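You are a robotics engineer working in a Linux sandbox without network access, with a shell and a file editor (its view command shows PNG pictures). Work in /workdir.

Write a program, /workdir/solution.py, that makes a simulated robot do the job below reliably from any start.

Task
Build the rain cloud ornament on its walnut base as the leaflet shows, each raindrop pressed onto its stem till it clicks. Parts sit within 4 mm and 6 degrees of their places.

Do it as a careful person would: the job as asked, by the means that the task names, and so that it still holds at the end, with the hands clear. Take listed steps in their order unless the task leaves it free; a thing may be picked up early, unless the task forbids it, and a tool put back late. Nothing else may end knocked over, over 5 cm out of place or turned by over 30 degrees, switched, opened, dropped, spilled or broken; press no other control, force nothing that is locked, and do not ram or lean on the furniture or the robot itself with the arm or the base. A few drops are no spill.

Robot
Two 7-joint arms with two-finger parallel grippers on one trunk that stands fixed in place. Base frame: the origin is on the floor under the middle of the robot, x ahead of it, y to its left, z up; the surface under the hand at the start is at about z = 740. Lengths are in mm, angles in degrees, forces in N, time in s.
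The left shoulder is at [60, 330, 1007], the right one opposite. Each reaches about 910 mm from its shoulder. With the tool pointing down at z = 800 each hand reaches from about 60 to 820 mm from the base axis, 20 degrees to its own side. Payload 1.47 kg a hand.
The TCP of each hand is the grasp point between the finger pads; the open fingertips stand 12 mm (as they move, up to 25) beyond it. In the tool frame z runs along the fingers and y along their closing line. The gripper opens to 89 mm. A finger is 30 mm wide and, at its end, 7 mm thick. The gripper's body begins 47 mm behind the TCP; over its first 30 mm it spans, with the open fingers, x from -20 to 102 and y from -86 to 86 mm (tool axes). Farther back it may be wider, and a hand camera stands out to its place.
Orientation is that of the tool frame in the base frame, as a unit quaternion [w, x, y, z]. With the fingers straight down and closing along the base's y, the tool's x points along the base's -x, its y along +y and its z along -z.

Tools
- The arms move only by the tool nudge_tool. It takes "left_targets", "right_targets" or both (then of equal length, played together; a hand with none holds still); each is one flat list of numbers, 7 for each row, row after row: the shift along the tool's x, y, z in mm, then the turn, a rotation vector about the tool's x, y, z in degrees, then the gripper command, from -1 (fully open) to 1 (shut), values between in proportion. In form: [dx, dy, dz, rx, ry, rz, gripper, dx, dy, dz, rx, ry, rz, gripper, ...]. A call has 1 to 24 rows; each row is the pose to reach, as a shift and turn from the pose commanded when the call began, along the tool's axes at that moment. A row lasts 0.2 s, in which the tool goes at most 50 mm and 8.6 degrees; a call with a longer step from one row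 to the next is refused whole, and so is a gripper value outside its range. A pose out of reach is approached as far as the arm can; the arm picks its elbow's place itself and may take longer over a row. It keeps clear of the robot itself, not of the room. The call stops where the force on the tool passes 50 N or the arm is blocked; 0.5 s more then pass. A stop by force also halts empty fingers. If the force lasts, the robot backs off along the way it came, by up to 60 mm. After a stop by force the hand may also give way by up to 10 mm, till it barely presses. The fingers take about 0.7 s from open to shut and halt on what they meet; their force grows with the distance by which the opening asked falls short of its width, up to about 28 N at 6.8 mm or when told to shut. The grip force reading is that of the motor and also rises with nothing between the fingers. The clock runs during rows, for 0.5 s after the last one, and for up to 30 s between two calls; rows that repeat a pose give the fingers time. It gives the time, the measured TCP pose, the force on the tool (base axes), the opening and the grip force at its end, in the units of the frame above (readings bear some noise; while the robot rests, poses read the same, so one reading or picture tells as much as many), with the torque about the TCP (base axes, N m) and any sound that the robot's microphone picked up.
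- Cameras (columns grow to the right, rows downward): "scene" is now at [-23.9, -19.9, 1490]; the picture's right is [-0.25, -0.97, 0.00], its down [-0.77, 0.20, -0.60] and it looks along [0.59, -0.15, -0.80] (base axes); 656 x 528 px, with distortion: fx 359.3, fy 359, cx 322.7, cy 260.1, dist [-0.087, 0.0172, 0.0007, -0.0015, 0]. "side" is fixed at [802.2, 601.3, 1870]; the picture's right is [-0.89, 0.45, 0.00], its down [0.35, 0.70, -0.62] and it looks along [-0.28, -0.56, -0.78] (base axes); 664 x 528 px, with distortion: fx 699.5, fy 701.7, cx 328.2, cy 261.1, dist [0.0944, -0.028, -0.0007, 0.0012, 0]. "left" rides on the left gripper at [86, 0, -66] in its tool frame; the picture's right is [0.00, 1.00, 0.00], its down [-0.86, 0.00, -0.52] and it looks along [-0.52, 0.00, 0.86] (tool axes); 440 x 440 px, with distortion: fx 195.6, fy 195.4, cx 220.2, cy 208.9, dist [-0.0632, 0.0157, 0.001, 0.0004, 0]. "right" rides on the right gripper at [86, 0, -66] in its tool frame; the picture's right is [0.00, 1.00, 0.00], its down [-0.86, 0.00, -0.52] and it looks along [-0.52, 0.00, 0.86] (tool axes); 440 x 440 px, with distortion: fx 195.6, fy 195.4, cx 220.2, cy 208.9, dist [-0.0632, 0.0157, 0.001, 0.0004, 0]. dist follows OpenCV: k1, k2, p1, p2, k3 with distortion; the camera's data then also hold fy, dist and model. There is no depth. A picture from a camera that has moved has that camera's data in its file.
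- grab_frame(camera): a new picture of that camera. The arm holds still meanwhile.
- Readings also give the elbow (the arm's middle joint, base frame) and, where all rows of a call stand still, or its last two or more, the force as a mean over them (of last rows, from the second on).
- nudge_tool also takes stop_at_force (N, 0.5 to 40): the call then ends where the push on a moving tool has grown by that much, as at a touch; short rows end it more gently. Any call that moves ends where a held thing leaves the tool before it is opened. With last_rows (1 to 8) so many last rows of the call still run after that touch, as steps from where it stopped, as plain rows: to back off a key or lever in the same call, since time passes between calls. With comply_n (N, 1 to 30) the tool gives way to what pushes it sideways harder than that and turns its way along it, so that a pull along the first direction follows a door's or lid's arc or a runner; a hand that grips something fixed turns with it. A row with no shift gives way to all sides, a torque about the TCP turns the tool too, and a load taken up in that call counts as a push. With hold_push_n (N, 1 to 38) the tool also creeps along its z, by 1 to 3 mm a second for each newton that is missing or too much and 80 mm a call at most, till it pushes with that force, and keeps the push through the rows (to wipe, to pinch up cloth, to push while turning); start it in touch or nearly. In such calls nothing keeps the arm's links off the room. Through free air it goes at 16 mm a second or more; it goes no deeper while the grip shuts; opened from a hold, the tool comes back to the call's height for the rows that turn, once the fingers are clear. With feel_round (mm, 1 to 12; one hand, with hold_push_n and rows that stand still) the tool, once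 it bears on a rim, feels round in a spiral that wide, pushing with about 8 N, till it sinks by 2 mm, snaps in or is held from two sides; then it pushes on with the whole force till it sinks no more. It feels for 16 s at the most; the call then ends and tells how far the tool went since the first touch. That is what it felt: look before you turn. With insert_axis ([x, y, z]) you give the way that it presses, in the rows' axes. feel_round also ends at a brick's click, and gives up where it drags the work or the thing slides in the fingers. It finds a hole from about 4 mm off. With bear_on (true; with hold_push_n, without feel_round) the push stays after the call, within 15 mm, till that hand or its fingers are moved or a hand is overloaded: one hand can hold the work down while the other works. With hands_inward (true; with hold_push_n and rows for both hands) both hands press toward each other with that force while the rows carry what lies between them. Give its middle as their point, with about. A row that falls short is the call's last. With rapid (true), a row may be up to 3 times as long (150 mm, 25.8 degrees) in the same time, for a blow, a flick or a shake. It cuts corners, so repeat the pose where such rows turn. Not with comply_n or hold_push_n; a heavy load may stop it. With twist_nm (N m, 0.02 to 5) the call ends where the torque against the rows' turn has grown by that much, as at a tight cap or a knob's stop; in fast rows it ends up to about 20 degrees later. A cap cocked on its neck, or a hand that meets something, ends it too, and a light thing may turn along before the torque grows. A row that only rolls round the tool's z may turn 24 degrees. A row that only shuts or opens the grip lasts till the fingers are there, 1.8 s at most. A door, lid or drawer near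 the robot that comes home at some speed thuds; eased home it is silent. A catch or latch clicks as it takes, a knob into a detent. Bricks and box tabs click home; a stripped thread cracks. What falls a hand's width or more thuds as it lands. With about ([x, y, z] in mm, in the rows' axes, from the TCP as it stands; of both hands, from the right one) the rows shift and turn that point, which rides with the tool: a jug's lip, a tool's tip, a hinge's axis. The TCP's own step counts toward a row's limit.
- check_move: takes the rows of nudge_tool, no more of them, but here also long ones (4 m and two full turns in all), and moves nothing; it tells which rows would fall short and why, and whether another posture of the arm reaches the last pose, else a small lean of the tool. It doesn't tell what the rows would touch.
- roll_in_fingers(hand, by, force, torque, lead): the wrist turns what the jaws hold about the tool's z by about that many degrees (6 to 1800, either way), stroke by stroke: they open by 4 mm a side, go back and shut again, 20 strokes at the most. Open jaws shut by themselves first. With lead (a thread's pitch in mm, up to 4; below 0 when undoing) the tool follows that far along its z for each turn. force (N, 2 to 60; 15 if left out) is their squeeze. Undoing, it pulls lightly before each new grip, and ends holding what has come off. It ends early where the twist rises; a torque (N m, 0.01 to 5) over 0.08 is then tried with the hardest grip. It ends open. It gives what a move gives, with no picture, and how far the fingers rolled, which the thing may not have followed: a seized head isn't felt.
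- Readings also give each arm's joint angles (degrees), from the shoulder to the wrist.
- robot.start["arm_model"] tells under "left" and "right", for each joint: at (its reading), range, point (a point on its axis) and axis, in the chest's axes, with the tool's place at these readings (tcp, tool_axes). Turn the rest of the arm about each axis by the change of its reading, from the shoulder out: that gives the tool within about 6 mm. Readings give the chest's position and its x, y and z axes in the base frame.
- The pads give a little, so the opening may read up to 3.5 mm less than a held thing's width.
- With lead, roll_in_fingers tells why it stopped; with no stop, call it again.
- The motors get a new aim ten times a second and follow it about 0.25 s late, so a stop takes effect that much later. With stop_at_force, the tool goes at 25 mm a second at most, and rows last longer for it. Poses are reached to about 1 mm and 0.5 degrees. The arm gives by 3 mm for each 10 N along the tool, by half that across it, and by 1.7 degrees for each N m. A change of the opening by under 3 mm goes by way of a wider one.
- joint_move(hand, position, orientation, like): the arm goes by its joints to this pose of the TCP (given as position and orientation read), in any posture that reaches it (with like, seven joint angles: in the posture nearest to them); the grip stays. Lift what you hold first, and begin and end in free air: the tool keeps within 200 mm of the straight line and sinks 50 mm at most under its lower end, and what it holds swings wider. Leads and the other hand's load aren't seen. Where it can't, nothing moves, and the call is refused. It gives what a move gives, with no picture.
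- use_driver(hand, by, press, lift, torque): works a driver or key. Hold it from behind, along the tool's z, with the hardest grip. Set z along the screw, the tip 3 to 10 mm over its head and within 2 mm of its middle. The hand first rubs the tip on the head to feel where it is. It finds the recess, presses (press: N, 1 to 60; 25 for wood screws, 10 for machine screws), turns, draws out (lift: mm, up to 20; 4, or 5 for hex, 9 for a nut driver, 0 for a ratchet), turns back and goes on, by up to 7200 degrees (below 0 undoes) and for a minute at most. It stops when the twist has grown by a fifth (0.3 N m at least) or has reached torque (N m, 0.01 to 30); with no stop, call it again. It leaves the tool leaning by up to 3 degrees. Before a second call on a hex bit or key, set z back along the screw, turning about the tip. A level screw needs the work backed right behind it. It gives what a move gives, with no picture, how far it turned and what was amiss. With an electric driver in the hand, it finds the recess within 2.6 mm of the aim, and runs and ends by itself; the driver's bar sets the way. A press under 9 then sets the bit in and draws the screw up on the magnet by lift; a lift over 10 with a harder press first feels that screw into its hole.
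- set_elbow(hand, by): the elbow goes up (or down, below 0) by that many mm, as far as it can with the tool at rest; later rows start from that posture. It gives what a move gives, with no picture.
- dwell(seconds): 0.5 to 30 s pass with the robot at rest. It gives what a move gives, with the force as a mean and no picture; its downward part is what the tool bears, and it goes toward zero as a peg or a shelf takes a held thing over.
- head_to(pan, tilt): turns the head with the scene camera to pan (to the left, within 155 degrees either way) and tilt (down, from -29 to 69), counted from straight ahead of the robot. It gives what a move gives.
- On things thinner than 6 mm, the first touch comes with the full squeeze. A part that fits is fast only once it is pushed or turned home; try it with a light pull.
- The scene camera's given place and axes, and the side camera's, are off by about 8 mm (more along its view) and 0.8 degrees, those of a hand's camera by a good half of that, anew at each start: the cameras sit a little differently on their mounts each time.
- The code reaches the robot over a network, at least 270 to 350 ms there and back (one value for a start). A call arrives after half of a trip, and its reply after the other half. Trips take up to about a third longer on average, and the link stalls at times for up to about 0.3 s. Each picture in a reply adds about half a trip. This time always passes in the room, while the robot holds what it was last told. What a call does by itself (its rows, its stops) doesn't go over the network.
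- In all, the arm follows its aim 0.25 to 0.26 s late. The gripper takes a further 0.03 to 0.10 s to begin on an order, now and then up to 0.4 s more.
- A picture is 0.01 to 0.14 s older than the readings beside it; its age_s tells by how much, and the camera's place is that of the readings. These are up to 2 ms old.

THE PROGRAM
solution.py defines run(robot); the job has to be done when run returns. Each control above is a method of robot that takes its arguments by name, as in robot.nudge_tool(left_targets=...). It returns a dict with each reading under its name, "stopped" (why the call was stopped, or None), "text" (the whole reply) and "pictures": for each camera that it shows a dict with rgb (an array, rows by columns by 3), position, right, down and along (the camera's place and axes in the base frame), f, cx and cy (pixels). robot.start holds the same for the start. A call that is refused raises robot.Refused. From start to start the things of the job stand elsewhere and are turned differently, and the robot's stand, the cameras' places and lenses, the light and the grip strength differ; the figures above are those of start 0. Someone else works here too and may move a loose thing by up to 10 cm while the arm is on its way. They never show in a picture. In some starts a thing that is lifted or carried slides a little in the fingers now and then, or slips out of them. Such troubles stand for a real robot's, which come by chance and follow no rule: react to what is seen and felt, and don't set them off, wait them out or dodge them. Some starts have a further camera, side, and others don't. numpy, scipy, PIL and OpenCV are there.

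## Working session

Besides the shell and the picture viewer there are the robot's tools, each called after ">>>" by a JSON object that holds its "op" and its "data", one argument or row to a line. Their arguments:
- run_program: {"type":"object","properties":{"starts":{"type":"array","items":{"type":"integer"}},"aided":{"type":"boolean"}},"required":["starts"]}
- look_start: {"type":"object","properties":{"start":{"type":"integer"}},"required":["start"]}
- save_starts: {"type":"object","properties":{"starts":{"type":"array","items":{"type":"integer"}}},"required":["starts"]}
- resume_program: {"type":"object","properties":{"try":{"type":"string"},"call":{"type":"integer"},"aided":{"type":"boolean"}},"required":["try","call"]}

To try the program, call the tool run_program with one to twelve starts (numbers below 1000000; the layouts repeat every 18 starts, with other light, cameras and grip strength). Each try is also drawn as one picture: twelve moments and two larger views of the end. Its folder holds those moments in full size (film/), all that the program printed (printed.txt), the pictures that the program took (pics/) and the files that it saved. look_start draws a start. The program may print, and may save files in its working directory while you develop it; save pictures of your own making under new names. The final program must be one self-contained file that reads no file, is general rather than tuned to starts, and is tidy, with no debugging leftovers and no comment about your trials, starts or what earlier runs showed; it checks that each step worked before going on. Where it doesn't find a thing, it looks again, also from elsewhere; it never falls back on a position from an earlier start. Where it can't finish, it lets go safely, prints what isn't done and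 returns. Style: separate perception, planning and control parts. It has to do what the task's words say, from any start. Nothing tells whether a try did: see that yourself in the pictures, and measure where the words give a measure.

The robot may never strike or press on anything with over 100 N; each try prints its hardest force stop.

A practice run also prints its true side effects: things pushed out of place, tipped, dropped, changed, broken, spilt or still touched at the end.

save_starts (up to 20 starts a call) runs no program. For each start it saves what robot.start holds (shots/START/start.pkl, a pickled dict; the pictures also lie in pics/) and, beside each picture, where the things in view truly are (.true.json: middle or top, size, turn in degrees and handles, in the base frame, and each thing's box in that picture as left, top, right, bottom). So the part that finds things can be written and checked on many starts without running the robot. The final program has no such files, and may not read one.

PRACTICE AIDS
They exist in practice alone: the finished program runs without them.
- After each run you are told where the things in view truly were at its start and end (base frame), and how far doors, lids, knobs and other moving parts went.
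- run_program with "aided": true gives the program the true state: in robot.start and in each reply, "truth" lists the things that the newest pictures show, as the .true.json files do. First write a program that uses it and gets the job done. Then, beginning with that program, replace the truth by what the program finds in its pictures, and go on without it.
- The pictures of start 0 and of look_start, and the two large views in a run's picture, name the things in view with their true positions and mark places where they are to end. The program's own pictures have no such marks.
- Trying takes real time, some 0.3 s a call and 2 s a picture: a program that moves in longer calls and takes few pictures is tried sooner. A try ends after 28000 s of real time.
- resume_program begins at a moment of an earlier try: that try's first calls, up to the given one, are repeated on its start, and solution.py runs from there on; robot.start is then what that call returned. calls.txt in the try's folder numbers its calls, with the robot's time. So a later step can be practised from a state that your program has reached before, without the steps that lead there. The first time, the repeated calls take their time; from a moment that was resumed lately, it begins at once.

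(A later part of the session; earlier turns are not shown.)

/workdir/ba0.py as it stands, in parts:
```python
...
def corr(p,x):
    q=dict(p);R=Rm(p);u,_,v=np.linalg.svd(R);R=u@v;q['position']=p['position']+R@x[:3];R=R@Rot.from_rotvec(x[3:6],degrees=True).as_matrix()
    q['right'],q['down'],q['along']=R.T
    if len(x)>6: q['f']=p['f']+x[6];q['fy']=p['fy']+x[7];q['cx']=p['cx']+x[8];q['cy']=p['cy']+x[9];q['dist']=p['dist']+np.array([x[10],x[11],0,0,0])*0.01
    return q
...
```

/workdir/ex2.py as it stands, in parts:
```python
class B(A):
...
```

>>> {"op": "run_program", "data": {
  "starts": [0,1,3,4,5,7,9,10,11,12,16,17],
  "aided": true
}}

```text
start 0: the program ran to its end; ended at 170 s after 99 calls; force stops 0; side effects: none; picture: runs/007_start0/film.png
truly, at the start (base frame, mm): walnut base middle [422.0, -240.0, 753.0], turned -168.0 degrees; brass post middle [642.0, 110.0, 832.0], turned -90.0 degrees; brass post middle [642.0, -10.0, 832.0], turned -90.0 degrees; short stem middle [598.0, 90.0, 775.0], turned -90.0 degrees; long stem middle [642.0, 70.0, 795.0], turned -90.0 degrees; short stem middle [598.0, 50.0, 775.0], turned -90.0 degrees; long stem middle [642.0, 30.0, 795.0], turned -90.0 degrees; short stem middle [598.0, 10.0, 775.0], turned -90.0 degrees; white cloud middle [707.0, -408.0, 793.0], turned -86.0 degrees; small gray cloud middle [540.0, -410.0, 779.0], turned -90.0 degrees; sun middle [540.0, -500.0, 790.0], turned -90.0 degrees; raindrop middle [605.0, -239.0, 758.0], turned -68.0 degrees; raindrop middle [466.0, 200.0, 758.0], turned -175.0 degrees; raindrop middle [630.0, -181.0, 758.0], turned 31.0 degrees; raindrop middle [494.0, 98.0, 758.0], turned -146.0 degrees; raindrop middle [503.0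, -86.0, 758.0], turned 9.0 degrees
truly, at the end (base frame, mm): walnut base middle [422.0, -240.0, 753.0], turned -168.0 degrees; brass post middle [642.0, 110.0, 832.0], turned -90.0 degrees; brass post middle [642.0, -10.0, 832.0], turned -90.0 degrees; short stem middle [598.0, 90.0, 775.0], turned -90.0 degrees; long stem middle [642.0, 70.0, 795.0], turned -90.0 degrees; short stem middle [598.0, 50.0, 775.0], turned -90.0 degrees; long stem middle [642.0, 30.0, 795.0], turned -90.0 degrees; short stem middle [598.0, 11.0, 775.0], turned -89.0 degrees; white cloud middle [707.0, -408.0, 793.0], turned -86.0 degrees; small gray cloud middle [540.0, -410.0, 779.0], turned -90.0 degrees; sun middle [541.0, -501.0, 790.0], turned -90.0 degrees; raindrop middle [605.0, -239.0, 758.0], turned -68.0 degrees; raindrop middle [466.0, 200.0, 758.0], turned -175.0 degrees; raindrop middle [630.0, -181.0, 758.0], turned 31.0 degrees; raindrop middle [493.0, 98.0, 758.0], turned -145.0 degrees; raindrop middle [502.0, -85.0, 758.0], turned 10.0 degrees
bias [0.18 0.36 0.29]
   fine 0 [ 0.18  1.59 -0.88]
   fine 0 [-1.68 -0.72 -1.29]
   fine 0 [ 1.64  0.72 -0.19]
   fine 0 [ 0.92 -1.17  0.01]

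start 1: the program ran to its end; ended at 172 s after 99 calls; force stops 0; side effects: none; picture: runs/007_start1/film.png
truly, at the start (base frame, mm): walnut base middle [585.0, -260.0, 753.0], turned -90.0 degrees; brass post middle [642.0, 60.0, 832.0], turned -90.0 degrees; brass post middle [642.0, -60.0, 832.0], turned -90.0 degrees; short stem middle [598.0, 40.0, 775.0], turned -90.0 degrees; long stem middle [642.0, 20.0, 795.0], turned -90.0 degrees; short stem middle [598.0, 0.0, 775.0], turned -90.0 degrees; long stem middle [642.0, -20.0, 795.0], turned -90.0 degrees; short stem middle [598.0, -40.0, 775.0], turned -90.0 degrees; white cloud middle [671.0, -351.0, 793.0], turned -86.0 degrees; small gray cloud middle [540.0, -460.0, 779.0], turned -90.0 degrees; sun middle [540.0, -550.0, 790.0], turned -90.0 degrees; raindrop middle [382.0, -30.0, 758.0], turned 172.0 degrees; raindrop middle [515.0, -77.0, 758.0], turned 115.0 degrees; raindrop middle [380.0, -278.0, 758.0], turned -170.0 degrees; raindrop middle [707.0, -13.0, 758.0], turned -55.0 degrees; raindrop middle [699.0, -179.0, 758.0], turned 164.0 degrees
truly, at the end (base frame, mm): walnut base middle [585.0, -260.0, 753.0], turned -90.0 degrees; brass post middle [642.0, 60.0, 832.0], turned -90.0 degrees; brass post middle [642.0, -60.0, 832.0], turned -90.0 degrees; short stem middle [598.0, 40.0, 775.0], turned -90.0 degrees; long stem middle [642.0, 20.0, 795.0], turned -90.0 degrees; short stem middle [598.0, 0.0, 775.0], turned -90.0 degrees; long stem middle [642.0, -20.0, 795.0], turned -90.0 degrees; short stem middle [598.0, -39.0, 775.0], turned -90.0 degrees; white cloud middle [671.0, -351.0, 793.0], turned -86.0 degrees; small gray cloud middle [540.0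, -460.0, 779.0], turned -90.0 degrees; sun middle [540.0, -551.0, 790.0], turned -90.0 degrees; raindrop middle [382.0, -31.0, 758.0], turned 172.0 degrees; raindrop middle [515.0, -77.0, 758.0], turned 115.0 degrees; raindrop middle [380.0, -279.0, 758.0], turned -167.0 degrees; raindrop middle [707.0, -13.0, 758.0], turned -55.0 degrees; raindrop middle [699.0, -179.0, 758.0], turned 164.0 degrees
bias [-0.34  0.19  0.22]
   fine 0 [0.57 0.3  1.68]
   fine 0 [ 0.63 -0.67  0.28]
   fine 0 [-2.06 -1.44  0.78]
   fine 0 [ 0.34 -0.99 -0.32]

start 3: the program ran to its end; ended at 167 s after 99 calls; force stops 0; side effects: none; picture: runs/007_start3/film.png
truly, at the start (base frame, mm): walnut base middle [579.0, -186.0, 753.0], turned 86.0 degrees; brass post middle [642.0, 110.0, 832.0], turned -90.0 degrees; brass post middle [642.0, -10.0, 832.0], turned -90.0 degrees; short stem middle [598.0, 90.0, 775.0], turned -90.0 degrees; long stem middle [642.0, 70.0, 795.0], turned -90.0 degrees; short stem middle [598.0, 50.0, 775.0], turned -90.0 degrees; long stem middle [642.0, 30.0, 795.0], turned -90.0 degrees; short stem middle [598.0, 10.0, 775.0], turned -90.0 degrees; white cloud middle [728.0, -444.0, 793.0], turned -62.0 degrees; small gray cloud middle [540.0, -410.0, 779.0], turned -90.0 degrees; sun middle [540.0, -500.0, 790.0], turned -90.0 degrees; raindrop middle [527.0, 66.0, 758.0], turned 56.0 degrees; raindrop middle [447.0, -204.0, 758.0], turned 116.0 degrees; raindrop middle [476.0, -155.0, 758.0], turned 71.0 degrees; raindrop middle [482.0, 199.0, 758.0], turned 16.0 degrees; raindrop middle [417.0, -395.0, 758.0], turned 148.0 degrees
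truly, at the end (base frame, mm): walnut base middle [579.0, -186.0, 753.0], turned 86.0 degrees; brass post middle [642.0, 110.0, 832.0], turned -90.0 degrees; brass post middle [642.0, -10.0, 832.0], turned -90.0 degrees; short stem middle [598.0, 90.0, 775.0], turned -90.0 degrees; long stem middle [642.0, 70.0, 795.0], turned -90.0 degrees; short stem middle [598.0, 50.0, 775.0], turned -90.0 degrees; long stem middle [642.0, 30.0, 795.0], turned -90.0 degrees; short stem middle [475.0, 25.0, 744.0], turned 158.0 degrees; white cloud middle [728.0, -444.0, 793.0], turned -62.0 degrees; small gray cloud middle [540.0, -410.0, 779.0], turned -90.0 degrees; sun middle [540.0, -501.0, 790.0], turned -90.0 degrees; raindrop middle [527.0, 66.0, 758.0], turned 56.0 degrees; raindrop middle [447.0, -204.0, 758.0], turned 116.0 degrees; raindrop middle [477.0, -155.0, 758.0], turned 71.0 degrees; raindrop middle [482.0, 199.0, 758.0], turned 16.0 degrees; raindrop middle [417.0, -395.0, 758.0], turned 148.0 degrees
bias [ 0.38 -0.3   0.08]
   fine 0 [ 0.67 -0.49 -0.08]
   [595.9, 8.6, 827.3] F [0.2, 0.0, 0.4] w 8.1 90.4 row 4 (right hand): the force on the tool changed by as much as was asked; the  
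   fine 0 [-1.18 -0.33 -0.38]
   [446.7, -203.0, 767.0] F [0.6, -0.5, 0.0] w 24.0 114.9 row 9 (right hand): the force on the tool changed by as much as was asked; the  
   fine 0 [-0.68  0.1  -0.38]
   fine 0 [-0.39 -0.61  0.01]

start 4: the program ran to its end; ended at 167 s after 99 calls; force stops 0; side effects: none; picture: runs/007_start4/film.png
truly, at the start (base frame, mm): walnut base middle [553.0, -214.0, 753.0], turned -80.0 degrees; brass post middle [642.0, 110.0, 832.0], turned -90.0 degrees; brass post middle [642.0, -10.0, 832.0], turned -90.0 degrees; short stem middle [598.0, 90.0, 775.0], turned -90.0 degrees; long stem middle [642.0, 70.0, 795.0], turned -90.0 degrees; short stem middle [598.0, 50.0, 775.0], turned -90.0 degrees; long stem middle [642.0, 30.0, 795.0], turned -90.0 degrees; short stem middle [598.0, 10.0, 775.0], turned -90.0 degrees; white cloud middle [702.0, -429.0, 793.0], turned -89.0 degrees; small gray cloud middle [540.0, -410.0, 779.0], turned -90.0 degrees; sun middle [540.0, -500.0, 790.0], turned -90.0 degrees; raindrop middle [701.0, -43.0, 758.0], turned 135.0 degrees; raindrop middle [482.0, 55.0, 758.0], turned 96.0 degrees; raindrop middle [394.0, -95.0, 758.0], turned -42.0 degrees; raindrop middle [709.0, -142.0, 758.0], turned 128.0 degrees; raindrop middle [420.0, -181.0, 758.0], turned 64.0 degrees
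truly, at the end (base frame, mm): walnut base middle [553.0, -214.0, 753.0], turned -80.0 degrees; brass post middle [642.0, 110.0, 832.0], turned -90.0 degrees; brass post middle [642.0, -10.0, 832.0], turned -90.0 degrees; short stem middle [598.0, 90.0, 775.0], turned -90.0 degrees; long stem middle [642.0, 70.0, 795.0], turned -90.0 degrees; short stem middle [598.0, 50.0, 775.0], turned -90.0 degrees; long stem middle [642.0, 30.0, 795.0], turned -90.0 degrees; short stem middle [598.0, 10.0, 775.0], turned -88.0 degrees; white cloud middle [702.0, -429.0, 793.0], turned -89.0 degrees; small gray cloud middle [540.0, -410.0, 779.0], turned -90.0 degrees; sun middle [540.0, -500.0, 790.0], turned -90.0 degrees; raindrop middle [701.0, -43.0, 758.0], turned 135.0 degrees; raindrop middle [484.0, 54.0, 758.0], turned 97.0 degrees; raindrop middle [394.0, -95.0, 758.0], turned -41.0 degrees; raindrop middle [709.0, -142.0, 758.0], turned 128.0 degrees; raindrop middle [420.0, -181.0, 758.0], turned 64.0 degrees
bias [0.99 0.2  0.05]
   fine 0 [0.02 1.56 0.53]
   fine 0 [ 0.38 -1.   -1.25]
   [483.9, 54.7, 768.2] F [-0.7, -0.8, -0.3] w 24.0 115.0 row 9 (right hand): the force on the tool changed by as much as was asked; the  
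   fine 0 [-1.89 -1.9   1.35]
   fine 0 [-2.29  2.61 -0.75]
   [539.8, -500.5, 834.6] F [0.1, -0.7, -0.2] w 9.9 162.8 row 6 (right hand): the force on the tool changed by as much as was asked; the

start 5: the program ran to its end; ended at 161 s after 99 calls; force stops 0; side effects: none; picture: runs/007_start5/film.png
truly, at the start (base frame, mm): walnut base middle [450.0, -180.0, 753.0], turned -15.0 degrees; brass post middle [642.0, 110.0, 832.0], turned -90.0 degrees; brass post middle [642.0, -10.0, 832.0], turned -90.0 degrees; short stem middle [598.0, 90.0, 775.0], turned -90.0 degrees; long stem middle [642.0, 70.0, 795.0], turned -90.0 degrees; short stem middle [598.0, 50.0, 775.0], turned -90.0 degrees; long stem middle [642.0, 30.0, 795.0], turned -90.0 degrees; short stem middle [598.0, 10.0, 775.0], turned -90.0 degrees; white cloud middle [642.0, -451.0, 793.0], turned -87.0 degrees; small gray cloud middle [540.0, -410.0, 779.0], turned -90.0 degrees; sun middle [540.0, -500.0, 790.0], turned -90.0 degrees; raindrop middle [796.0, 67.0, 758.0], turned 179.0 degrees; raindrop middle [710.0, 101.0, 758.0], turned -68.0 degrees; raindrop middle [384.0, 33.0, 758.0], turned -38.0 degrees; raindrop middle [471.0, -348.0, 758.0], turned -62.0 degrees; raindrop middle [447.0, -56.0, 758.0], turned -167.0 degrees
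truly, at the end (base frame, mm): walnut base middle [450.0, -180.0, 753.0], turned -15.0 degrees; brass post middle [642.0, 110.0, 832.0], turned -90.0 degrees; brass post middle [642.0, -10.0, 832.0], turned -90.0 degrees; short stem middle [598.0, 90.0, 775.0], turned -90.0 degrees; long stem middle [642.0, 70.0, 795.0], turned -90.0 degrees; short stem middle [598.0, 50.0, 775.0], turned -90.0 degrees; long stem middle [642.0, 30.0, 795.0], turned -90.0 degrees; short stem middle [598.0, 11.0, 775.0], turned -89.0 degrees; white cloud middle [642.0, -451.0, 793.0], turned -87.0 degrees; small gray cloud middle [540.0, -410.0, 779.0], turned -90.0 degrees; sun middle [540.0, -501.0, 790.0], turned -90.0 degrees; raindrop middle [796.0, 67.0, 758.0], turned 179.0 degrees; raindrop middle [710.0, 101.0, 758.0], turned -68.0 degrees; raindrop middle [384.0, 31.0, 758.0], turned -38.0 degrees; raindrop middle [471.0, -349.0, 758.0], turned -62.0 degrees; raindrop middle [447.0, -56.0, 758.0], turned -167.0 degrees
bias [-0.53 -0.02  0.29]
   fine 0 [-0.14 -0.22 -0.19]
   fine 0 [-0.43 -1.14 -0.09]
   fine 0 [ 0.73 -0.98  0.41]
   fine 0 [ 0.13  0.01 -1.19]

start 7: the program ran to its end; ended at 167 s after 99 calls; force stops 0; side effects: none; picture: runs/007_start7/film.png
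truly, at the start (base frame, mm): walnut base middle [606.0, -183.0, 753.0], turned -91.0 degrees; brass post middle [642.0, 110.0, 832.0], turned -90.0 degrees; brass post middle [642.0, -10.0, 832.0], turned -90.0 degrees; short stem middle [598.0, 90.0, 775.0], turned -90.0 degrees; long stem middle [642.0, 70.0, 795.0], turned -90.0 degrees; short stem middle [598.0, 50.0, 775.0], turned -90.0 degrees; long stem middle [642.0, 30.0, 795.0], turned -90.0 degrees; short stem middle [598.0, 10.0, 775.0], turned -90.0 degrees; white cloud middle [692.0, -432.0, 793.0], turned -90.0 degrees; small gray cloud middle [540.0, -410.0, 779.0], turned -90.0 degrees; sun middle [540.0, -500.0, 790.0], turned -90.0 degrees; raindrop middle [326.0, -143.0, 758.0], turned -133.0 degrees; raindrop middle [716.0, -133.0, 758.0], turned 165.0 degrees; raindrop middle [747.0, 181.0, 758.0], turned -100.0 degrees; raindrop middle [419.0, 25.0, 758.0], turned 10.0 degrees; raindrop middle [481.0, 78.0, 758.0], turned 133.0 degrees
truly, at the end (base frame, mm): walnut base middle [606.0, -183.0, 753.0], turned -91.0 degrees; brass post middle [642.0, 110.0, 832.0], turned -90.0 degrees; brass post middle [642.0, -10.0, 832.0], turned -90.0 degrees; short stem middle [598.0, 90.0, 775.0], turned -90.0 degrees; long stem middle [642.0, 70.0, 795.0], turned -90.0 degrees; short stem middle [598.0, 50.0, 775.0], turned -90.0 degrees; long stem middle [642.0, 30.0, 795.0], turned -90.0 degrees; short stem middle [598.0, 10.0, 775.0], turned -89.0 degrees; white cloud middle [692.0, -432.0, 793.0], turned -90.0 degrees; small gray cloud middle [540.0, -410.0, 779.0], turned -90.0 degrees; sun middle [540.0, -501.0, 790.0], turned -90.0 degrees; raindrop middle [326.0, -144.0, 758.0],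 turned -132.0 degrees; raindrop middle [716.0, -133.0, 758.0], turned 165.0 degrees; raindrop middle [747.0, 181.0, 758.0], turned -100.0 degrees; raindrop middle [420.0, 27.0, 758.0], turned 12.0 degrees; raindrop middle [481.0, 78.0, 758.0], turned 133.0 degrees
bias [-0.47 -0.66  0.1 ]
   fine 0 [ 0.73 -0.74 -0.9 ]
   fine 0 [-0.17 -0.38 -0.8 ]
   [326.0, -142.7, 767.4] F [-0.2, -0.2, -0.4] w 24.3 112.7 row 9 (right hand): the force on the tool changed by as much as was asked; the  
   fine 0 [0.09 1.6  1.4 ]
   fine 0 [-0.73  0.16  0.3 ]
   [540.2, -500.6, 817.7] F [0.0, 0.7, -0.6] w 9.9 162.8 row 9 (right hand): the force on the tool changed by as much as was asked; the

start 9: the program ran to its end; ended at 165 s after 99 calls; force stops 0; side effects: none; picture: runs/007_start9/film.png
truly, at the start (base frame, mm): walnut base middle [379.0, -283.0, 753.0], turned -168.0 degrees; brass post middle [642.0, 110.0, 832.0], turned -90.0 degrees; brass post middle [642.0, -10.0, 832.0], turned -90.0 degrees; short stem middle [598.0, 90.0, 775.0], turned -90.0 degrees; long stem middle [642.0, 70.0, 795.0], turned -90.0 degrees; short stem middle [598.0, 50.0, 775.0], turned -90.0 degrees; long stem middle [642.0, 30.0, 795.0], turned -90.0 degrees; short stem middle [598.0, 10.0, 775.0], turned -90.0 degrees; white cloud middle [655.0, -443.0, 793.0], turned -114.0 degrees; small gray cloud middle [540.0, -410.0, 779.0], turned -90.0 degrees; sun middle [540.0, -500.0, 790.0], turned -90.0 degrees; raindrop middle [519.0, 102.0, 758.0], turned 158.0 degrees; raindrop middle [314.0, 17.0, 758.0], turned 112.0 degrees; raindrop middle [603.0, -245.0, 758.0], turned -25.0 degrees; raindrop middle [351.0, -155.0, 758.0], turned -169.0 degrees; raindrop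 middle [410.0, -57.0, 758.0], turned 91.0 degrees
truly, at the end (base frame, mm): walnut base middle [379.0, -283.0, 753.0], turned -168.0 degrees; brass post middle [642.0, 110.0, 832.0], turned -90.0 degrees; brass post middle [642.0, -10.0, 832.0], turned -90.0 degrees; short stem middle [598.0, 90.0, 775.0], turned -90.0 degrees; long stem middle [642.0, 70.0, 795.0], turned -90.0 degrees; short stem middle [598.0, 50.0, 775.0], turned -90.0 degrees; long stem middle [642.0, 30.0, 795.0], turned -90.0 degrees; short stem middle [598.0, 10.0, 775.0], turned -88.0 degrees; white cloud middle [655.0, -443.0, 793.0], turned -114.0 degrees; small gray cloud middle [540.0, -410.0, 779.0], turned -90.0 degrees; sun middle [541.0, -499.0, 790.0], turned -90.0 degrees; raindrop middle [519.0, 101.0, 758.0], turned 161.0 degrees; raindrop middle [313.0, 20.0, 758.0], turned 110.0 degrees; raindrop middle [603.0, -245.0, 758.0], turned -25.0 degrees; raindrop middle [351.0, -155.0, 758.0], turned -169.0 degrees; raindrop middle [410.0, -57.0, 758.0], turned 91.0 degrees
bias [-0.39 -0.38  0.3 ]
   fine 0 [ 0.31 -1.14  0.49]
   fine 0 [-0.81 -0.22 -0.1 ]
   fine 0 [ 0.37  2.78 -0.3 ]
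   fine 0 [-1.21  1.89  0.6 ]

start 10: the program ran to its end; ended at 165 s after 99 calls; force stops 0; side effects: none; picture: runs/007_start10/film.png
truly, at the start (base frame, mm): walnut base middle [417.0, -348.0, 753.0], turned -86.0 degrees; brass post middle [692.0, 60.0, 832.0], turned -90.0 degrees; brass post middle [692.0, -60.0, 832.0], turned -90.0 degrees; short stem middle [648.0, 40.0, 775.0], turned -90.0 degrees; long stem middle [692.0, 20.0, 795.0], turned -90.0 degrees; short stem middle [648.0, 0.0, 775.0], turned -90.0 degrees; long stem middle [692.0, -20.0, 795.0], turned -90.0 degrees; short stem middle [648.0, -40.0, 775.0], turned -90.0 degrees; white cloud middle [675.0, -339.0, 793.0], turned -89.0 degrees; small gray cloud middle [590.0, -460.0, 779.0], turned -90.0 degrees; sun middle [590.0, -550.0, 790.0], turned -90.0 degrees; raindrop middle [548.0, -125.0, 758.0], turned -175.0 degrees; raindrop middle [763.0, -176.0, 758.0], turned 64.0 degrees; raindrop middle [729.0, 86.0, 758.0], turned -38.0 degrees; raindrop middle [778.0, -36.0, 758.0], turned -52.0 degrees; raindrop middle [548.0, 18.0, 758.0], turned 106.0 degrees
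truly, at the end (base frame, mm): walnut base middle [417.0, -348.0, 753.0], turned -86.0 degrees; brass post middle [692.0, 60.0, 832.0], turned -90.0 degrees; brass post middle [692.0, -60.0, 832.0], turned -90.0 degrees; short stem middle [648.0, 40.0, 775.0], turned -90.0 degrees; long stem middle [692.0, 20.0, 795.0], turned -90.0 degrees; short stem middle [648.0, 0.0, 775.0], turned -90.0 degrees; long stem middle [692.0, -20.0, 795.0], turned -90.0 degrees; short stem middle [648.0, -40.0, 775.0], turned -85.0 degrees; white cloud middle [675.0, -339.0, 793.0], turned -89.0 degrees; small gray cloud middle [590.0, -460.0, 779.0], turned -90.0 degrees; sun middle [590.0, -550.0, 790.0], turned -90.0 degrees; raindrop middle [542.0, -37.0, 750.0], turned 161.0 degrees; raindrop middle [763.0, -176.0, 758.0], turned 64.0 degrees; raindrop middle [729.0, 86.0, 758.0], turned -38.0 degrees; raindrop middle [778.0, -36.0, 758.0], turned -52.0 degrees; raindrop middle [548.0, 21.0, 758.0], turned 106.0 degrees
REFUSED it found no way there; nothing moved [ 2.58363277e+01  5.53161691e+01 -9.80110711e-03  3.20319864e+01
  1.64409389e-02  9.23092598e+01  8.74244254e+01]
REFUSED it found no way there; nothing moved [ 3.09893167e+01  5.52637763e+01 -9.85433320e-03  3.21305224e+01
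  1.64929843e-02  9.22591608e+01 -8.74225874e+01]
bias [0.52 0.42 0.01]
   fine 0 [0.7  0.31 0.88]
   fine 0 [ 0.01 -1.13 -0.21]
   [545.3, -123.9, 895.5] F [0.0, -0.2, -0.7] w 0.1 108.3 row 5 (right hand): the held thing left the tool; the commanded pose is now the {'heard': 'thud'}
   fine 0 [-0.55  0.08 -2.61]
   [548.6, 20.5, 769.5] F [0.4, -0.1, 0.7] w 23.5 135.7 row 9 (right hand): the force on the tool changed by as much as was asked; the  
   fine 0 [0.97 0.08 0.19]

start 11: the program ran to its end; ended at 150 s after 84 calls; force stops 0; side effects: none; picture: runs/007_start11/film.png
truly, at the start (base frame, mm): walnut base middle [538.0, -144.0, 753.0], turned -4.0 degrees; brass post middle [692.0, 110.0, 832.0], turned -90.0 degrees; brass post middle [692.0, -10.0, 832.0], turned -90.0 degrees; short stem middle [648.0, 90.0, 775.0], turned -90.0 degrees; long stem middle [692.0, 70.0, 795.0], turned -90.0 degrees; short stem middle [648.0, 50.0, 775.0], turned -90.0 degrees; long stem middle [692.0, 30.0, 795.0], turned -90.0 degrees; short stem middle [648.0, 10.0, 775.0], turned -90.0 degrees; white cloud middle [720.0, -415.0, 793.0], turned -66.0 degrees; small gray cloud middle [590.0, -410.0, 779.0], turned -90.0 degrees; sun middle [590.0, -500.0, 790.0], turned -90.0 degrees; raindrop middle [536.0, 144.0, 758.0], turned -12.0 degrees; raindrop middle [757.0, -147.0, 758.0], turned -122.0 degrees; raindrop middle [750.0, 145.0, 758.0], turned -160.0 degrees; raindrop middle [558.0, 63.0, 758.0], turned 125.0 degrees; raindrop middle [544.0, -424.0, 758.0], turned -43.0 degrees
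truly, at the end (base frame, mm): walnut base middle [538.0, -144.0, 753.0], turned -4.0 degrees; brass post middle [692.0, 110.0, 832.0], turned -90.0 degrees; brass post middle [692.0, -10.0, 832.0], turned -90.0 degrees; short stem middle [648.0, 90.0, 775.0], turned -90.0 degrees; long stem middle [692.0, 70.0, 795.0], turned -90.0 degrees; short stem middle [648.0, 50.0, 775.0], turned -90.0 degrees; long stem middle [692.0, 30.0, 795.0], turned -90.0 degrees; short stem middle [648.0, 10.0, 775.0], turned -87.0 degrees; white cloud middle [720.0, -415.0, 793.0], turned -66.0 degrees; small gray cloud middle [590.0, -410.0, 779.0], turned -90.0 degrees; sun middle [590.0, -500.0, 790.0], turned -90.0 degrees; raindrop middle [536.0, 144.0, 758.0], turned -12.0 degrees; raindrop middle [757.0, -147.0, 758.0], turned -122.0 degrees; raindrop middle [750.0, 145.0, 758.0], turned -160.0 degrees; raindrop middle [558.0, 63.0, 758.0], turned 125.0 degrees; raindrop middle [544.0, -424.0, 758.0], turned -43.0 degrees
bias [-0.02 -0.48  0.28]
   fine 0 [ 0.35 -0.56  0.11]
   fine 0 [-0.58  0.28 -0.08]
   fine 0 [ 0.53 -0.12 -0.49]

start 12: the program ran to its end; ended at 169 s after 99 calls; force stops 0; side effects: none; picture: runs/007_start12/film.png
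truly, at the start (base frame, mm): walnut base middle [570.0, -326.0, 753.0], turned 179.0 degrees; brass post middle [692.0, 60.0, 832.0], turned -90.0 degrees; brass post middle [692.0, -60.0, 832.0], turned -90.0 degrees; short stem middle [648.0, 40.0, 775.0], turned -90.0 degrees; long stem middle [692.0, 20.0, 795.0], turned -90.0 degrees; short stem middle [648.0, 0.0, 775.0], turned -90.0 degrees; long stem middle [692.0, -20.0, 795.0], turned -90.0 degrees; short stem middle [648.0, -40.0, 775.0], turned -90.0 degrees; white cloud middle [675.0, -533.0, 793.0], turned -84.0 degrees; small gray cloud middle [590.0, -460.0, 779.0], turned -90.0 degrees; sun middle [590.0, -550.0, 790.0], turned -90.0 degrees; raindrop middle [456.0, -54.0, 758.0], turned -74.0 degrees; raindrop middle [549.0, -241.0, 758.0], turned -72.0 degrees; raindrop middle [596.0, -106.0, 758.0], turned 78.0 degrees; raindrop middle [683.0, -158.0, 758.0], turned 8.0 degrees; raindrop middle [534.0, -75.0, 758.0], turned -132.0 degrees
truly, at the end (base frame, mm): walnut base middle [570.0, -326.0, 753.0], turned 179.0 degrees; brass post middle [692.0, 60.0, 832.0], turned -90.0 degrees; brass post middle [692.0, -60.0, 832.0], turned -90.0 degrees; short stem middle [648.0, 40.0, 775.0], turned -90.0 degrees; long stem middle [692.0, 20.0, 795.0], turned -90.0 degrees; short stem middle [648.0, 0.0, 775.0], turned -90.0 degrees; long stem middle [692.0, -20.0, 795.0], turned -90.0 degrees; short stem middle [648.0, -40.0, 775.0], turned -89.0 degrees; white cloud middle [675.0, -533.0, 793.0], turned -84.0 degrees; small gray cloud middle [590.0, -460.0, 779.0], turned -90.0 degrees; sun middle [590.0, -549.0, 790.0], turned -90.0 degrees; raindrop middle [457.0, -52.0, 758.0], turned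 -74.0 degrees; raindrop middle [549.0, -241.0, 758.0], turned -72.0 degrees; raindrop middle [596.0, -106.0, 758.0], turned 78.0 degrees; raindrop middle [683.0, -158.0, 758.0], turned 8.0 degrees; raindrop middle [534.0, -75.0, 758.0], turned -132.0 degrees
REFUSED it found no way there; nothing moved [ 2.58374348e+01  5.51253992e+01 -1.82927489e-02  3.23866645e+01
  1.52849919e-02  9.21492752e+01  8.74138977e+01]
REFUSED it found no way there; nothing moved [ 3.09916103e+01  5.50994053e+01 -1.84320235e-02  3.24344193e+01
  1.54010574e-02  9.21235135e+01 -8.74319974e+01]
bias [0.13 0.66 0.28]
   fine 0 [-0.68 -0.81 -0.49]
   fine 0 [-1.08  0.06  1.12]
   [456.6, -52.9, 766.3] F [-0.2, 0.6, -0.8] w 23.3 114.8 row 9 (right hand): the force on the tool changed by as much as was asked; the  
   fine 0 [-0.63  0.31 -0.08]
   fine 0 [ 0.17 -0.16 -1.08]

start 16: the program ran to its end; ended at 163 s after 99 calls; force stops 0; side effects: none; picture: runs/007_start16/film.png
truly, at the start (base frame, mm): walnut base middle [614.0, -302.0, 753.0], turned 90.0 degrees; brass post middle [642.0, 110.0, 832.0], turned -90.0 degrees; brass post middle [642.0, -10.0, 832.0], turned -90.0 degrees; short stem middle [598.0, 90.0, 775.0], turned -90.0 degrees; long stem middle [642.0, 70.0, 795.0], turned -90.0 degrees; short stem middle [598.0, 50.0, 775.0], turned -90.0 degrees; long stem middle [642.0, 30.0, 795.0], turned -90.0 degrees; short stem middle [598.0, 10.0, 775.0], turned -90.0 degrees; white cloud middle [700.0, -401.0, 793.0], turned -87.0 degrees; small gray cloud middle [540.0, -410.0, 779.0], turned -90.0 degrees; sun middle [540.0, -500.0, 790.0], turned -90.0 degrees; raindrop middle [452.0, -38.0, 758.0], turned 117.0 degrees; raindrop middle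 [585.0, -69.0, 758.0], turned -170.0 degrees; raindrop middle [426.0, -102.0, 758.0], turned -81.0 degrees; raindrop middle [506.0, 175.0, 758.0], turned -95.0 degrees; raindrop middle [469.0, -189.0, 758.0], turned -13.0 degrees
truly, at the end (base frame, mm): walnut base middle [614.0, -302.0, 753.0], turned 90.0 degrees; brass post middle [642.0, 110.0, 832.0], turned -90.0 degrees; brass post middle [642.0, -10.0, 832.0], turned -90.0 degrees; short stem middle [598.0, 90.0, 775.0], turned -90.0 degrees; long stem middle [642.0, 70.0, 795.0], turned -90.0 degrees; short stem middle [598.0, 50.0, 775.0], turned -90.0 degrees; long stem middle [642.0, 30.0, 795.0], turned -90.0 degrees; short stem middle [598.0, 10.0, 775.0], turned -89.0 degrees; white cloud middle [700.0, -401.0, 793.0], turned -87.0 degrees; small gray cloud middle [540.0, -407.0, 779.0], turned -90.0 degrees; sun middle [540.0, -473.0, 788.0], turned -90.0 degrees; raindrop middle [452.0, -37.0, 758.0], turned 118.0 degrees; raindrop middle [585.0, -69.0, 758.0], turned -170.0 degrees; raindrop middle [426.0, -102.0, 758.0], turned -79.0 degrees; raindrop middle [506.0, 175.0, 758.0], turned -95.0 degrees; raindrop middle [469.0, -189.0, 758.0], turned -13.0 degrees
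bias [ 0.32 -0.72  0.52]
   fine 0 [-0.87 -1.07 -0.52]
   fine 0 [-1.38  0.11 -1.12]
   [451.8, -36.4, 767.7] F [-1.1, 0.4, 0.9] w 24.1 112.1 row 9 (right hand): the force on the tool changed by as much as was asked; the  
   fine 0 [-1.62  0.09 -0.22]
   fine 0 [ 0.38 -2.09 -0.12]
   [540.1, -500.9, 833.6] F [0.5, 0.7, 0.4] w 10.0 159.3 row 6 (right hand): the force on the tool changed by as much as was asked; the

start 17: the program ran to its end; ended at 151 s after 88 calls; force stops 0; side effects: none; picture: runs/007_start17/film.png
truly, at the start (base frame, mm): walnut base middle [577.0, -184.0, 753.0], turned -76.0 degrees; brass post middle [642.0, 110.0, 832.0], turned -90.0 degrees; brass post middle [642.0, -10.0, 832.0], turned -90.0 degrees; short stem middle [598.0, 90.0, 775.0], turned -90.0 degrees; long stem middle [642.0, 70.0, 795.0], turned -90.0 degrees; short stem middle [598.0, 50.0, 775.0], turned -90.0 degrees; long stem middle [642.0, 30.0, 795.0], turned -90.0 degrees; short stem middle [598.0, 10.0, 775.0], turned -90.0 degrees; white cloud middle [754.0, -419.0, 793.0], turned -103.0 degrees; small gray cloud middle [540.0, -410.0, 779.0], turned -90.0 degrees; sun middle [540.0, -500.0, 790.0], turned -90.0 degrees; raindrop middle [686.0, -52.0, 758.0], turned -3.0 degrees; raindrop middle [434.0, 121.0, 758.0], turned 82.0 degrees; raindrop middle [425.0, 20.0, 758.0], turned 65.0 degrees; raindrop middle [369.0, -86.0, 758.0], turned 85.0 degrees; raindrop middle [699.0, 71.0, 758.0], turned -121.0 degrees
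truly, at the end (base frame, mm): walnut base middle [577.0, -184.0, 753.0], turned -76.0 degrees; brass post middle [642.0, 110.0, 832.0], turned -90.0 degrees; brass post middle [642.0, -10.0, 832.0], turned -90.0 degrees; short stem middle [598.0, 90.0, 775.0], turned -90.0 degrees; long stem middle [642.0, 70.0, 795.0], turned -90.0 degrees; short stem middle [598.0, 50.0, 775.0], turned -90.0 degrees; long stem middle [642.0, 30.0, 795.0], turned -90.0 degrees; short stem middle [598.0, 10.0, 775.0], turned -89.0 degrees; white cloud middle [754.0, -419.0, 793.0], turned -103.0 degrees; small gray cloud middle [540.0, -410.0, 779.0], turned -90.0 degrees; sun middle [540.0, -500.0, 790.0], turned -90.0 degrees; raindrop middle [686.0, -52.0, 758.0], turned -3.0 degrees; raindrop middle [435.0, 120.0, 758.0], turned 82.0 degrees; raindrop middle [438.0, -39.0, 758.0], turned 76.0 degrees; raindrop middle [369.0, -86.0, 758.0], turned 85.0 degrees; raindrop middle [699.0, 71.0, 758.0], turned -121.0 degrees
bias [-0.16 -0.99  0.28]
   fine 0 [-0.09  0.15 -1.18]
   fine 0 [-1.1  -1.25 -1.58]
   fine 0 [-0.44 -0.41  0.02]
```

```bash
cd /workdir
python3 -c "
from ba0 import *
for s in (0,1,3,4,5,7,9,10,11,12,16,17):
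    L=pickle.load(open(f'runs/007_start{s}/log.pkl','rb'));prev=None;out=[]
    for k,(n,tag,r) in enumerate(L):
        if 'right_position' not in r: continue
        p=np.array(r['right_position'])
        if s==17:
            c=[t['centre'][:2] for t in r['truth'] if t['name']=='raindrop' and abs(t['centre'][0]-430)<12 and t['centre'][1]<50]
            if c and c!=out[-1:][:1] and tag: print(k,tag,r['time_s'],p,c) if 'rain' in tag and k<73 else None
        if not tag.endswith('held'): prev=None;continue
        T=[t for t in r['truth'] if t['name']==tag[:-5]]
        if not T: continue
        t=min(T,key=lambda t:np.linalg.norm(t['centre']-p));d=t['centre']-p
        if prev is None: gf=r['right_grip_force']
        if prev is not None and (np.linalg.norm(d-prev[0])>1.6 or abs(t['tilt']-prev[1])>1): print(s,tag,r['time_s'],p,(d-prev[0]).round(1),t['tilt'],t['foot_top_z'],r['right_gripper_width'],r['right_grip_force'])
        prev=(d,t['tilt'])
    print(s,'grip',gf)
"
```

```text
0 grip 28.0
1 grip 28.2
3 grip 27.6
4 grip 28.2
5 grip 28.0
7 grip 27.8
9 grip 27.5
10 raindrop held 108.3 [ 545.3 -123.9  895.5] [  -2.8   87.6 -135.9] 106 [730.0, 769.0] 0.1 22.7
10 grip 27.7
11 grip 27.0
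12 grip 28.1
16 grip 28.1
54 raindrop approach 98.1 [ 433.8  121.4 1010.6] [[425.0, 20.0]]
55 raindrop approach 100.1 [431.8 119.8 810.5] [[425.0, 20.0]]
57 raindrop approach 102.1 [435.3 123.2 768.3] [[425.0, 20.0]]
58 raindrop held 103.5 [435.4 122.7 767.9] [[425.0, 20.0]]
60 raindrop held 105.7 [433.8 120.7 797.8] [[425.0, 20.0]]
61 raindrop held 107.3 [435.  122.3 897. ] [[425.0, 20.0]]
62 raindrop held 109.2 [355.1  21.7 896.8] [[425.0, 20.0]]
63 raindrop held 111.0 [431.2 119.6 895.8] [[425.0, 20.0]]
64 raindrop held 112.7 [434.4 120.7 796.9] [[425.0, 20.0]]
66 raindrop held 115.8 [435.  121.7 767.8] [[425.0, 20.0]]
67 raindrop free 117.3 [435.  121.6 767.8] [[425.0, 20.0]]
68 raindrop free 119.9 [ 433.1  124.2 1009.8] [[425.0, 20.0]]
69 raindrop approach 121.6 [ 424.8   19.8 1010.7] [[425.0, 20.0]]
70 raindrop approach 123.6 [425.8  22.  810.5] [[438.0, -39.0]]
72 raindrop approach 126.2 [ 427.7   20.  1008.4] [[438.0, -39.0]]
17 grip 27.1
```

```bash
cd /workdir
python3 -c "
from fit0 import *;from mont import *
S=pickle.load(open('runs/003_start2/shots.pkl','rb'))
x=np.array([0.82,-0.84,3.49,-0.24,-0.09,0.21]);C=[corr(p,x) for p in S];Z=np.array([0,0,1.])
A=pickle.load(open('runs/007_start3/shots.pkl','rb'));B=pickle.load(open('runs/007_start10/shots.pkl','rb'));D=pickle.load(open('runs/007_start7/shots.pkl','rb'));E=pickle.load(open('runs/007_start5/shots.pkl','rb'))
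print([p['tag'] for p in B])
g=lambda p:np.clip(p['rgb'][:350,:,::-1][::-1,::-1]*1.3,0,255).astype(np.uint8)
top=np.hstack([g(A[20]),g(A[24]),g(B[23]),g(D[2])])
mid=np.hstack([g(D[3]),g(D[6]),g(E[3]),g(E[6])])
bot=np.hstack([B[22]['rgb'][100:450,80:520,::-1],g(E[7]),g(E[8]),g(E[9])])
cv2.imwrite('pics/a.png',np.vstack([top,mid,bot]))
"
```

```text
['scene', 'side', 'survey', 'rack', 'rack', 'rack', 'rack', 'survey', 'survey', 'base', 'base', 'base', 'base', 'side', 'cloud', 'cloud', 'holder', 'holder', 'pre short stem', 'grip short stem', 'held short stem', 'side', 'pre raindrop', 'grip raindrop', 'held raindrop', 'lost raindrop', 'pre raindrop', 'grip raindrop', 'held raindrop', 'pre sun', 'grip sun', 'held sun']Traceback (most recent call last):
  File "<string>", line 10, in <module>
    bot=np.hstack([B[22]['rgb'][100:450,80:520,::-1],g(E[7]),g(E[8]),g(E[9])])
    return _nx.concatenate(arrs, 1, dtype=dtype, casting=casting)
           ~~~~~~~~~~~~~~~^^^^^^^^^^^^^^^^^^^^^^^^^^^^^^^^^^^^^^^
ValueError: all the input array dimensions except for the concatenation axis must match exactly, but along dimension 0, the array at index 0 has size 340 and the array at index 1 has size 350
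```

View /workdir/pics/a.png

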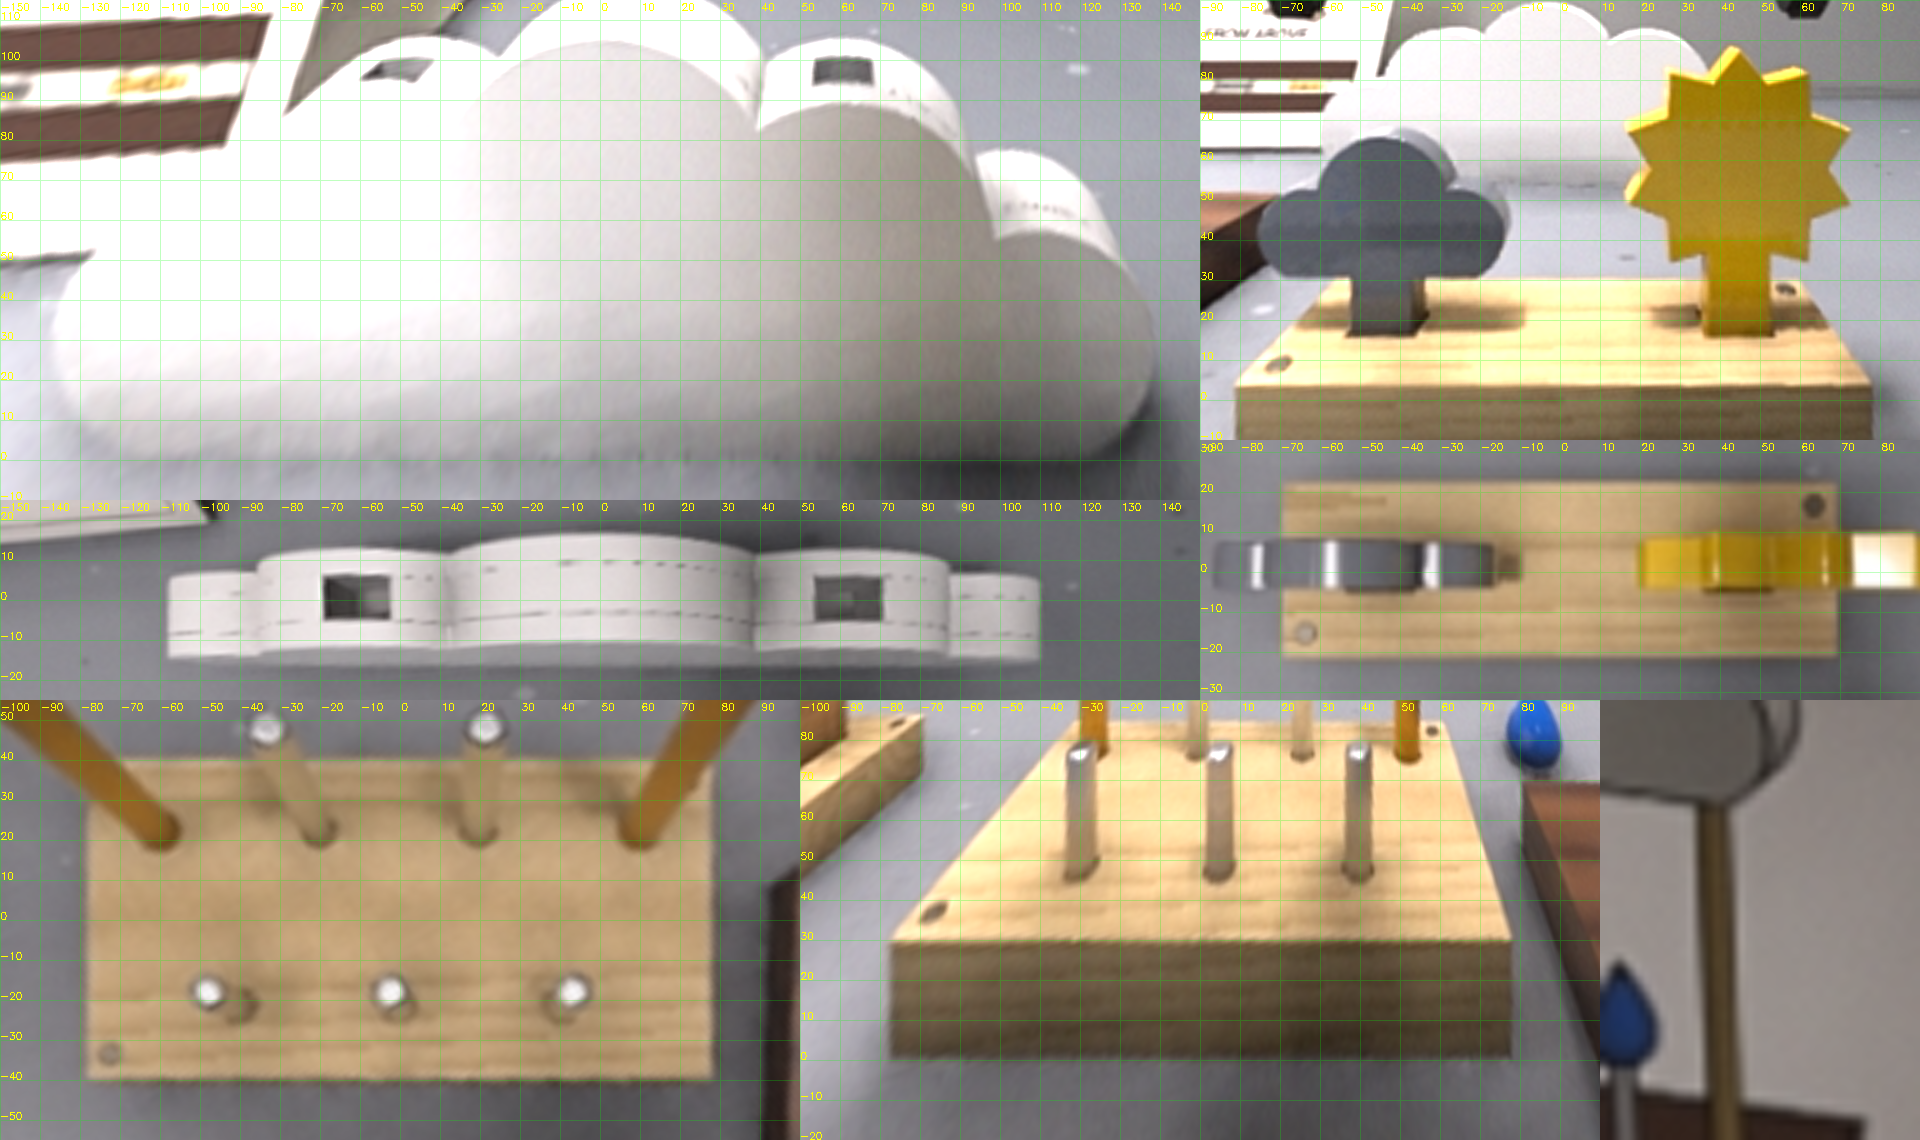

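```bash
cd /workdir; rm pics/a.png; python3 -c "
from fit0 import *;from mont import *
A=pickle.load(open('runs/007_start3/shots.pkl','rb'));B=pickle.load(open('runs/007_start10/shots.pkl','rb'));D=pickle.load(open('runs/007_start7/shots.pkl','rb'));E=pickle.load(open('runs/007_start5/shots.pkl','rb'))
g=lambda p:np.clip(p['rgb'][:350,:,::-1]*1.3,0,255).astype(np.uint8)
top=np.hstack([g(A[27]),g(B[26]),g(D[3]),g(D[5])])
bot=np.hstack([B[25]['rgb'][100:450,80:520,::-1],g(E[3]),g(E[7]),g(E[8])])
cv2.imwrite('pics/a.png',np.vstack([top,bot]))
"
```

```text
(no output)
```

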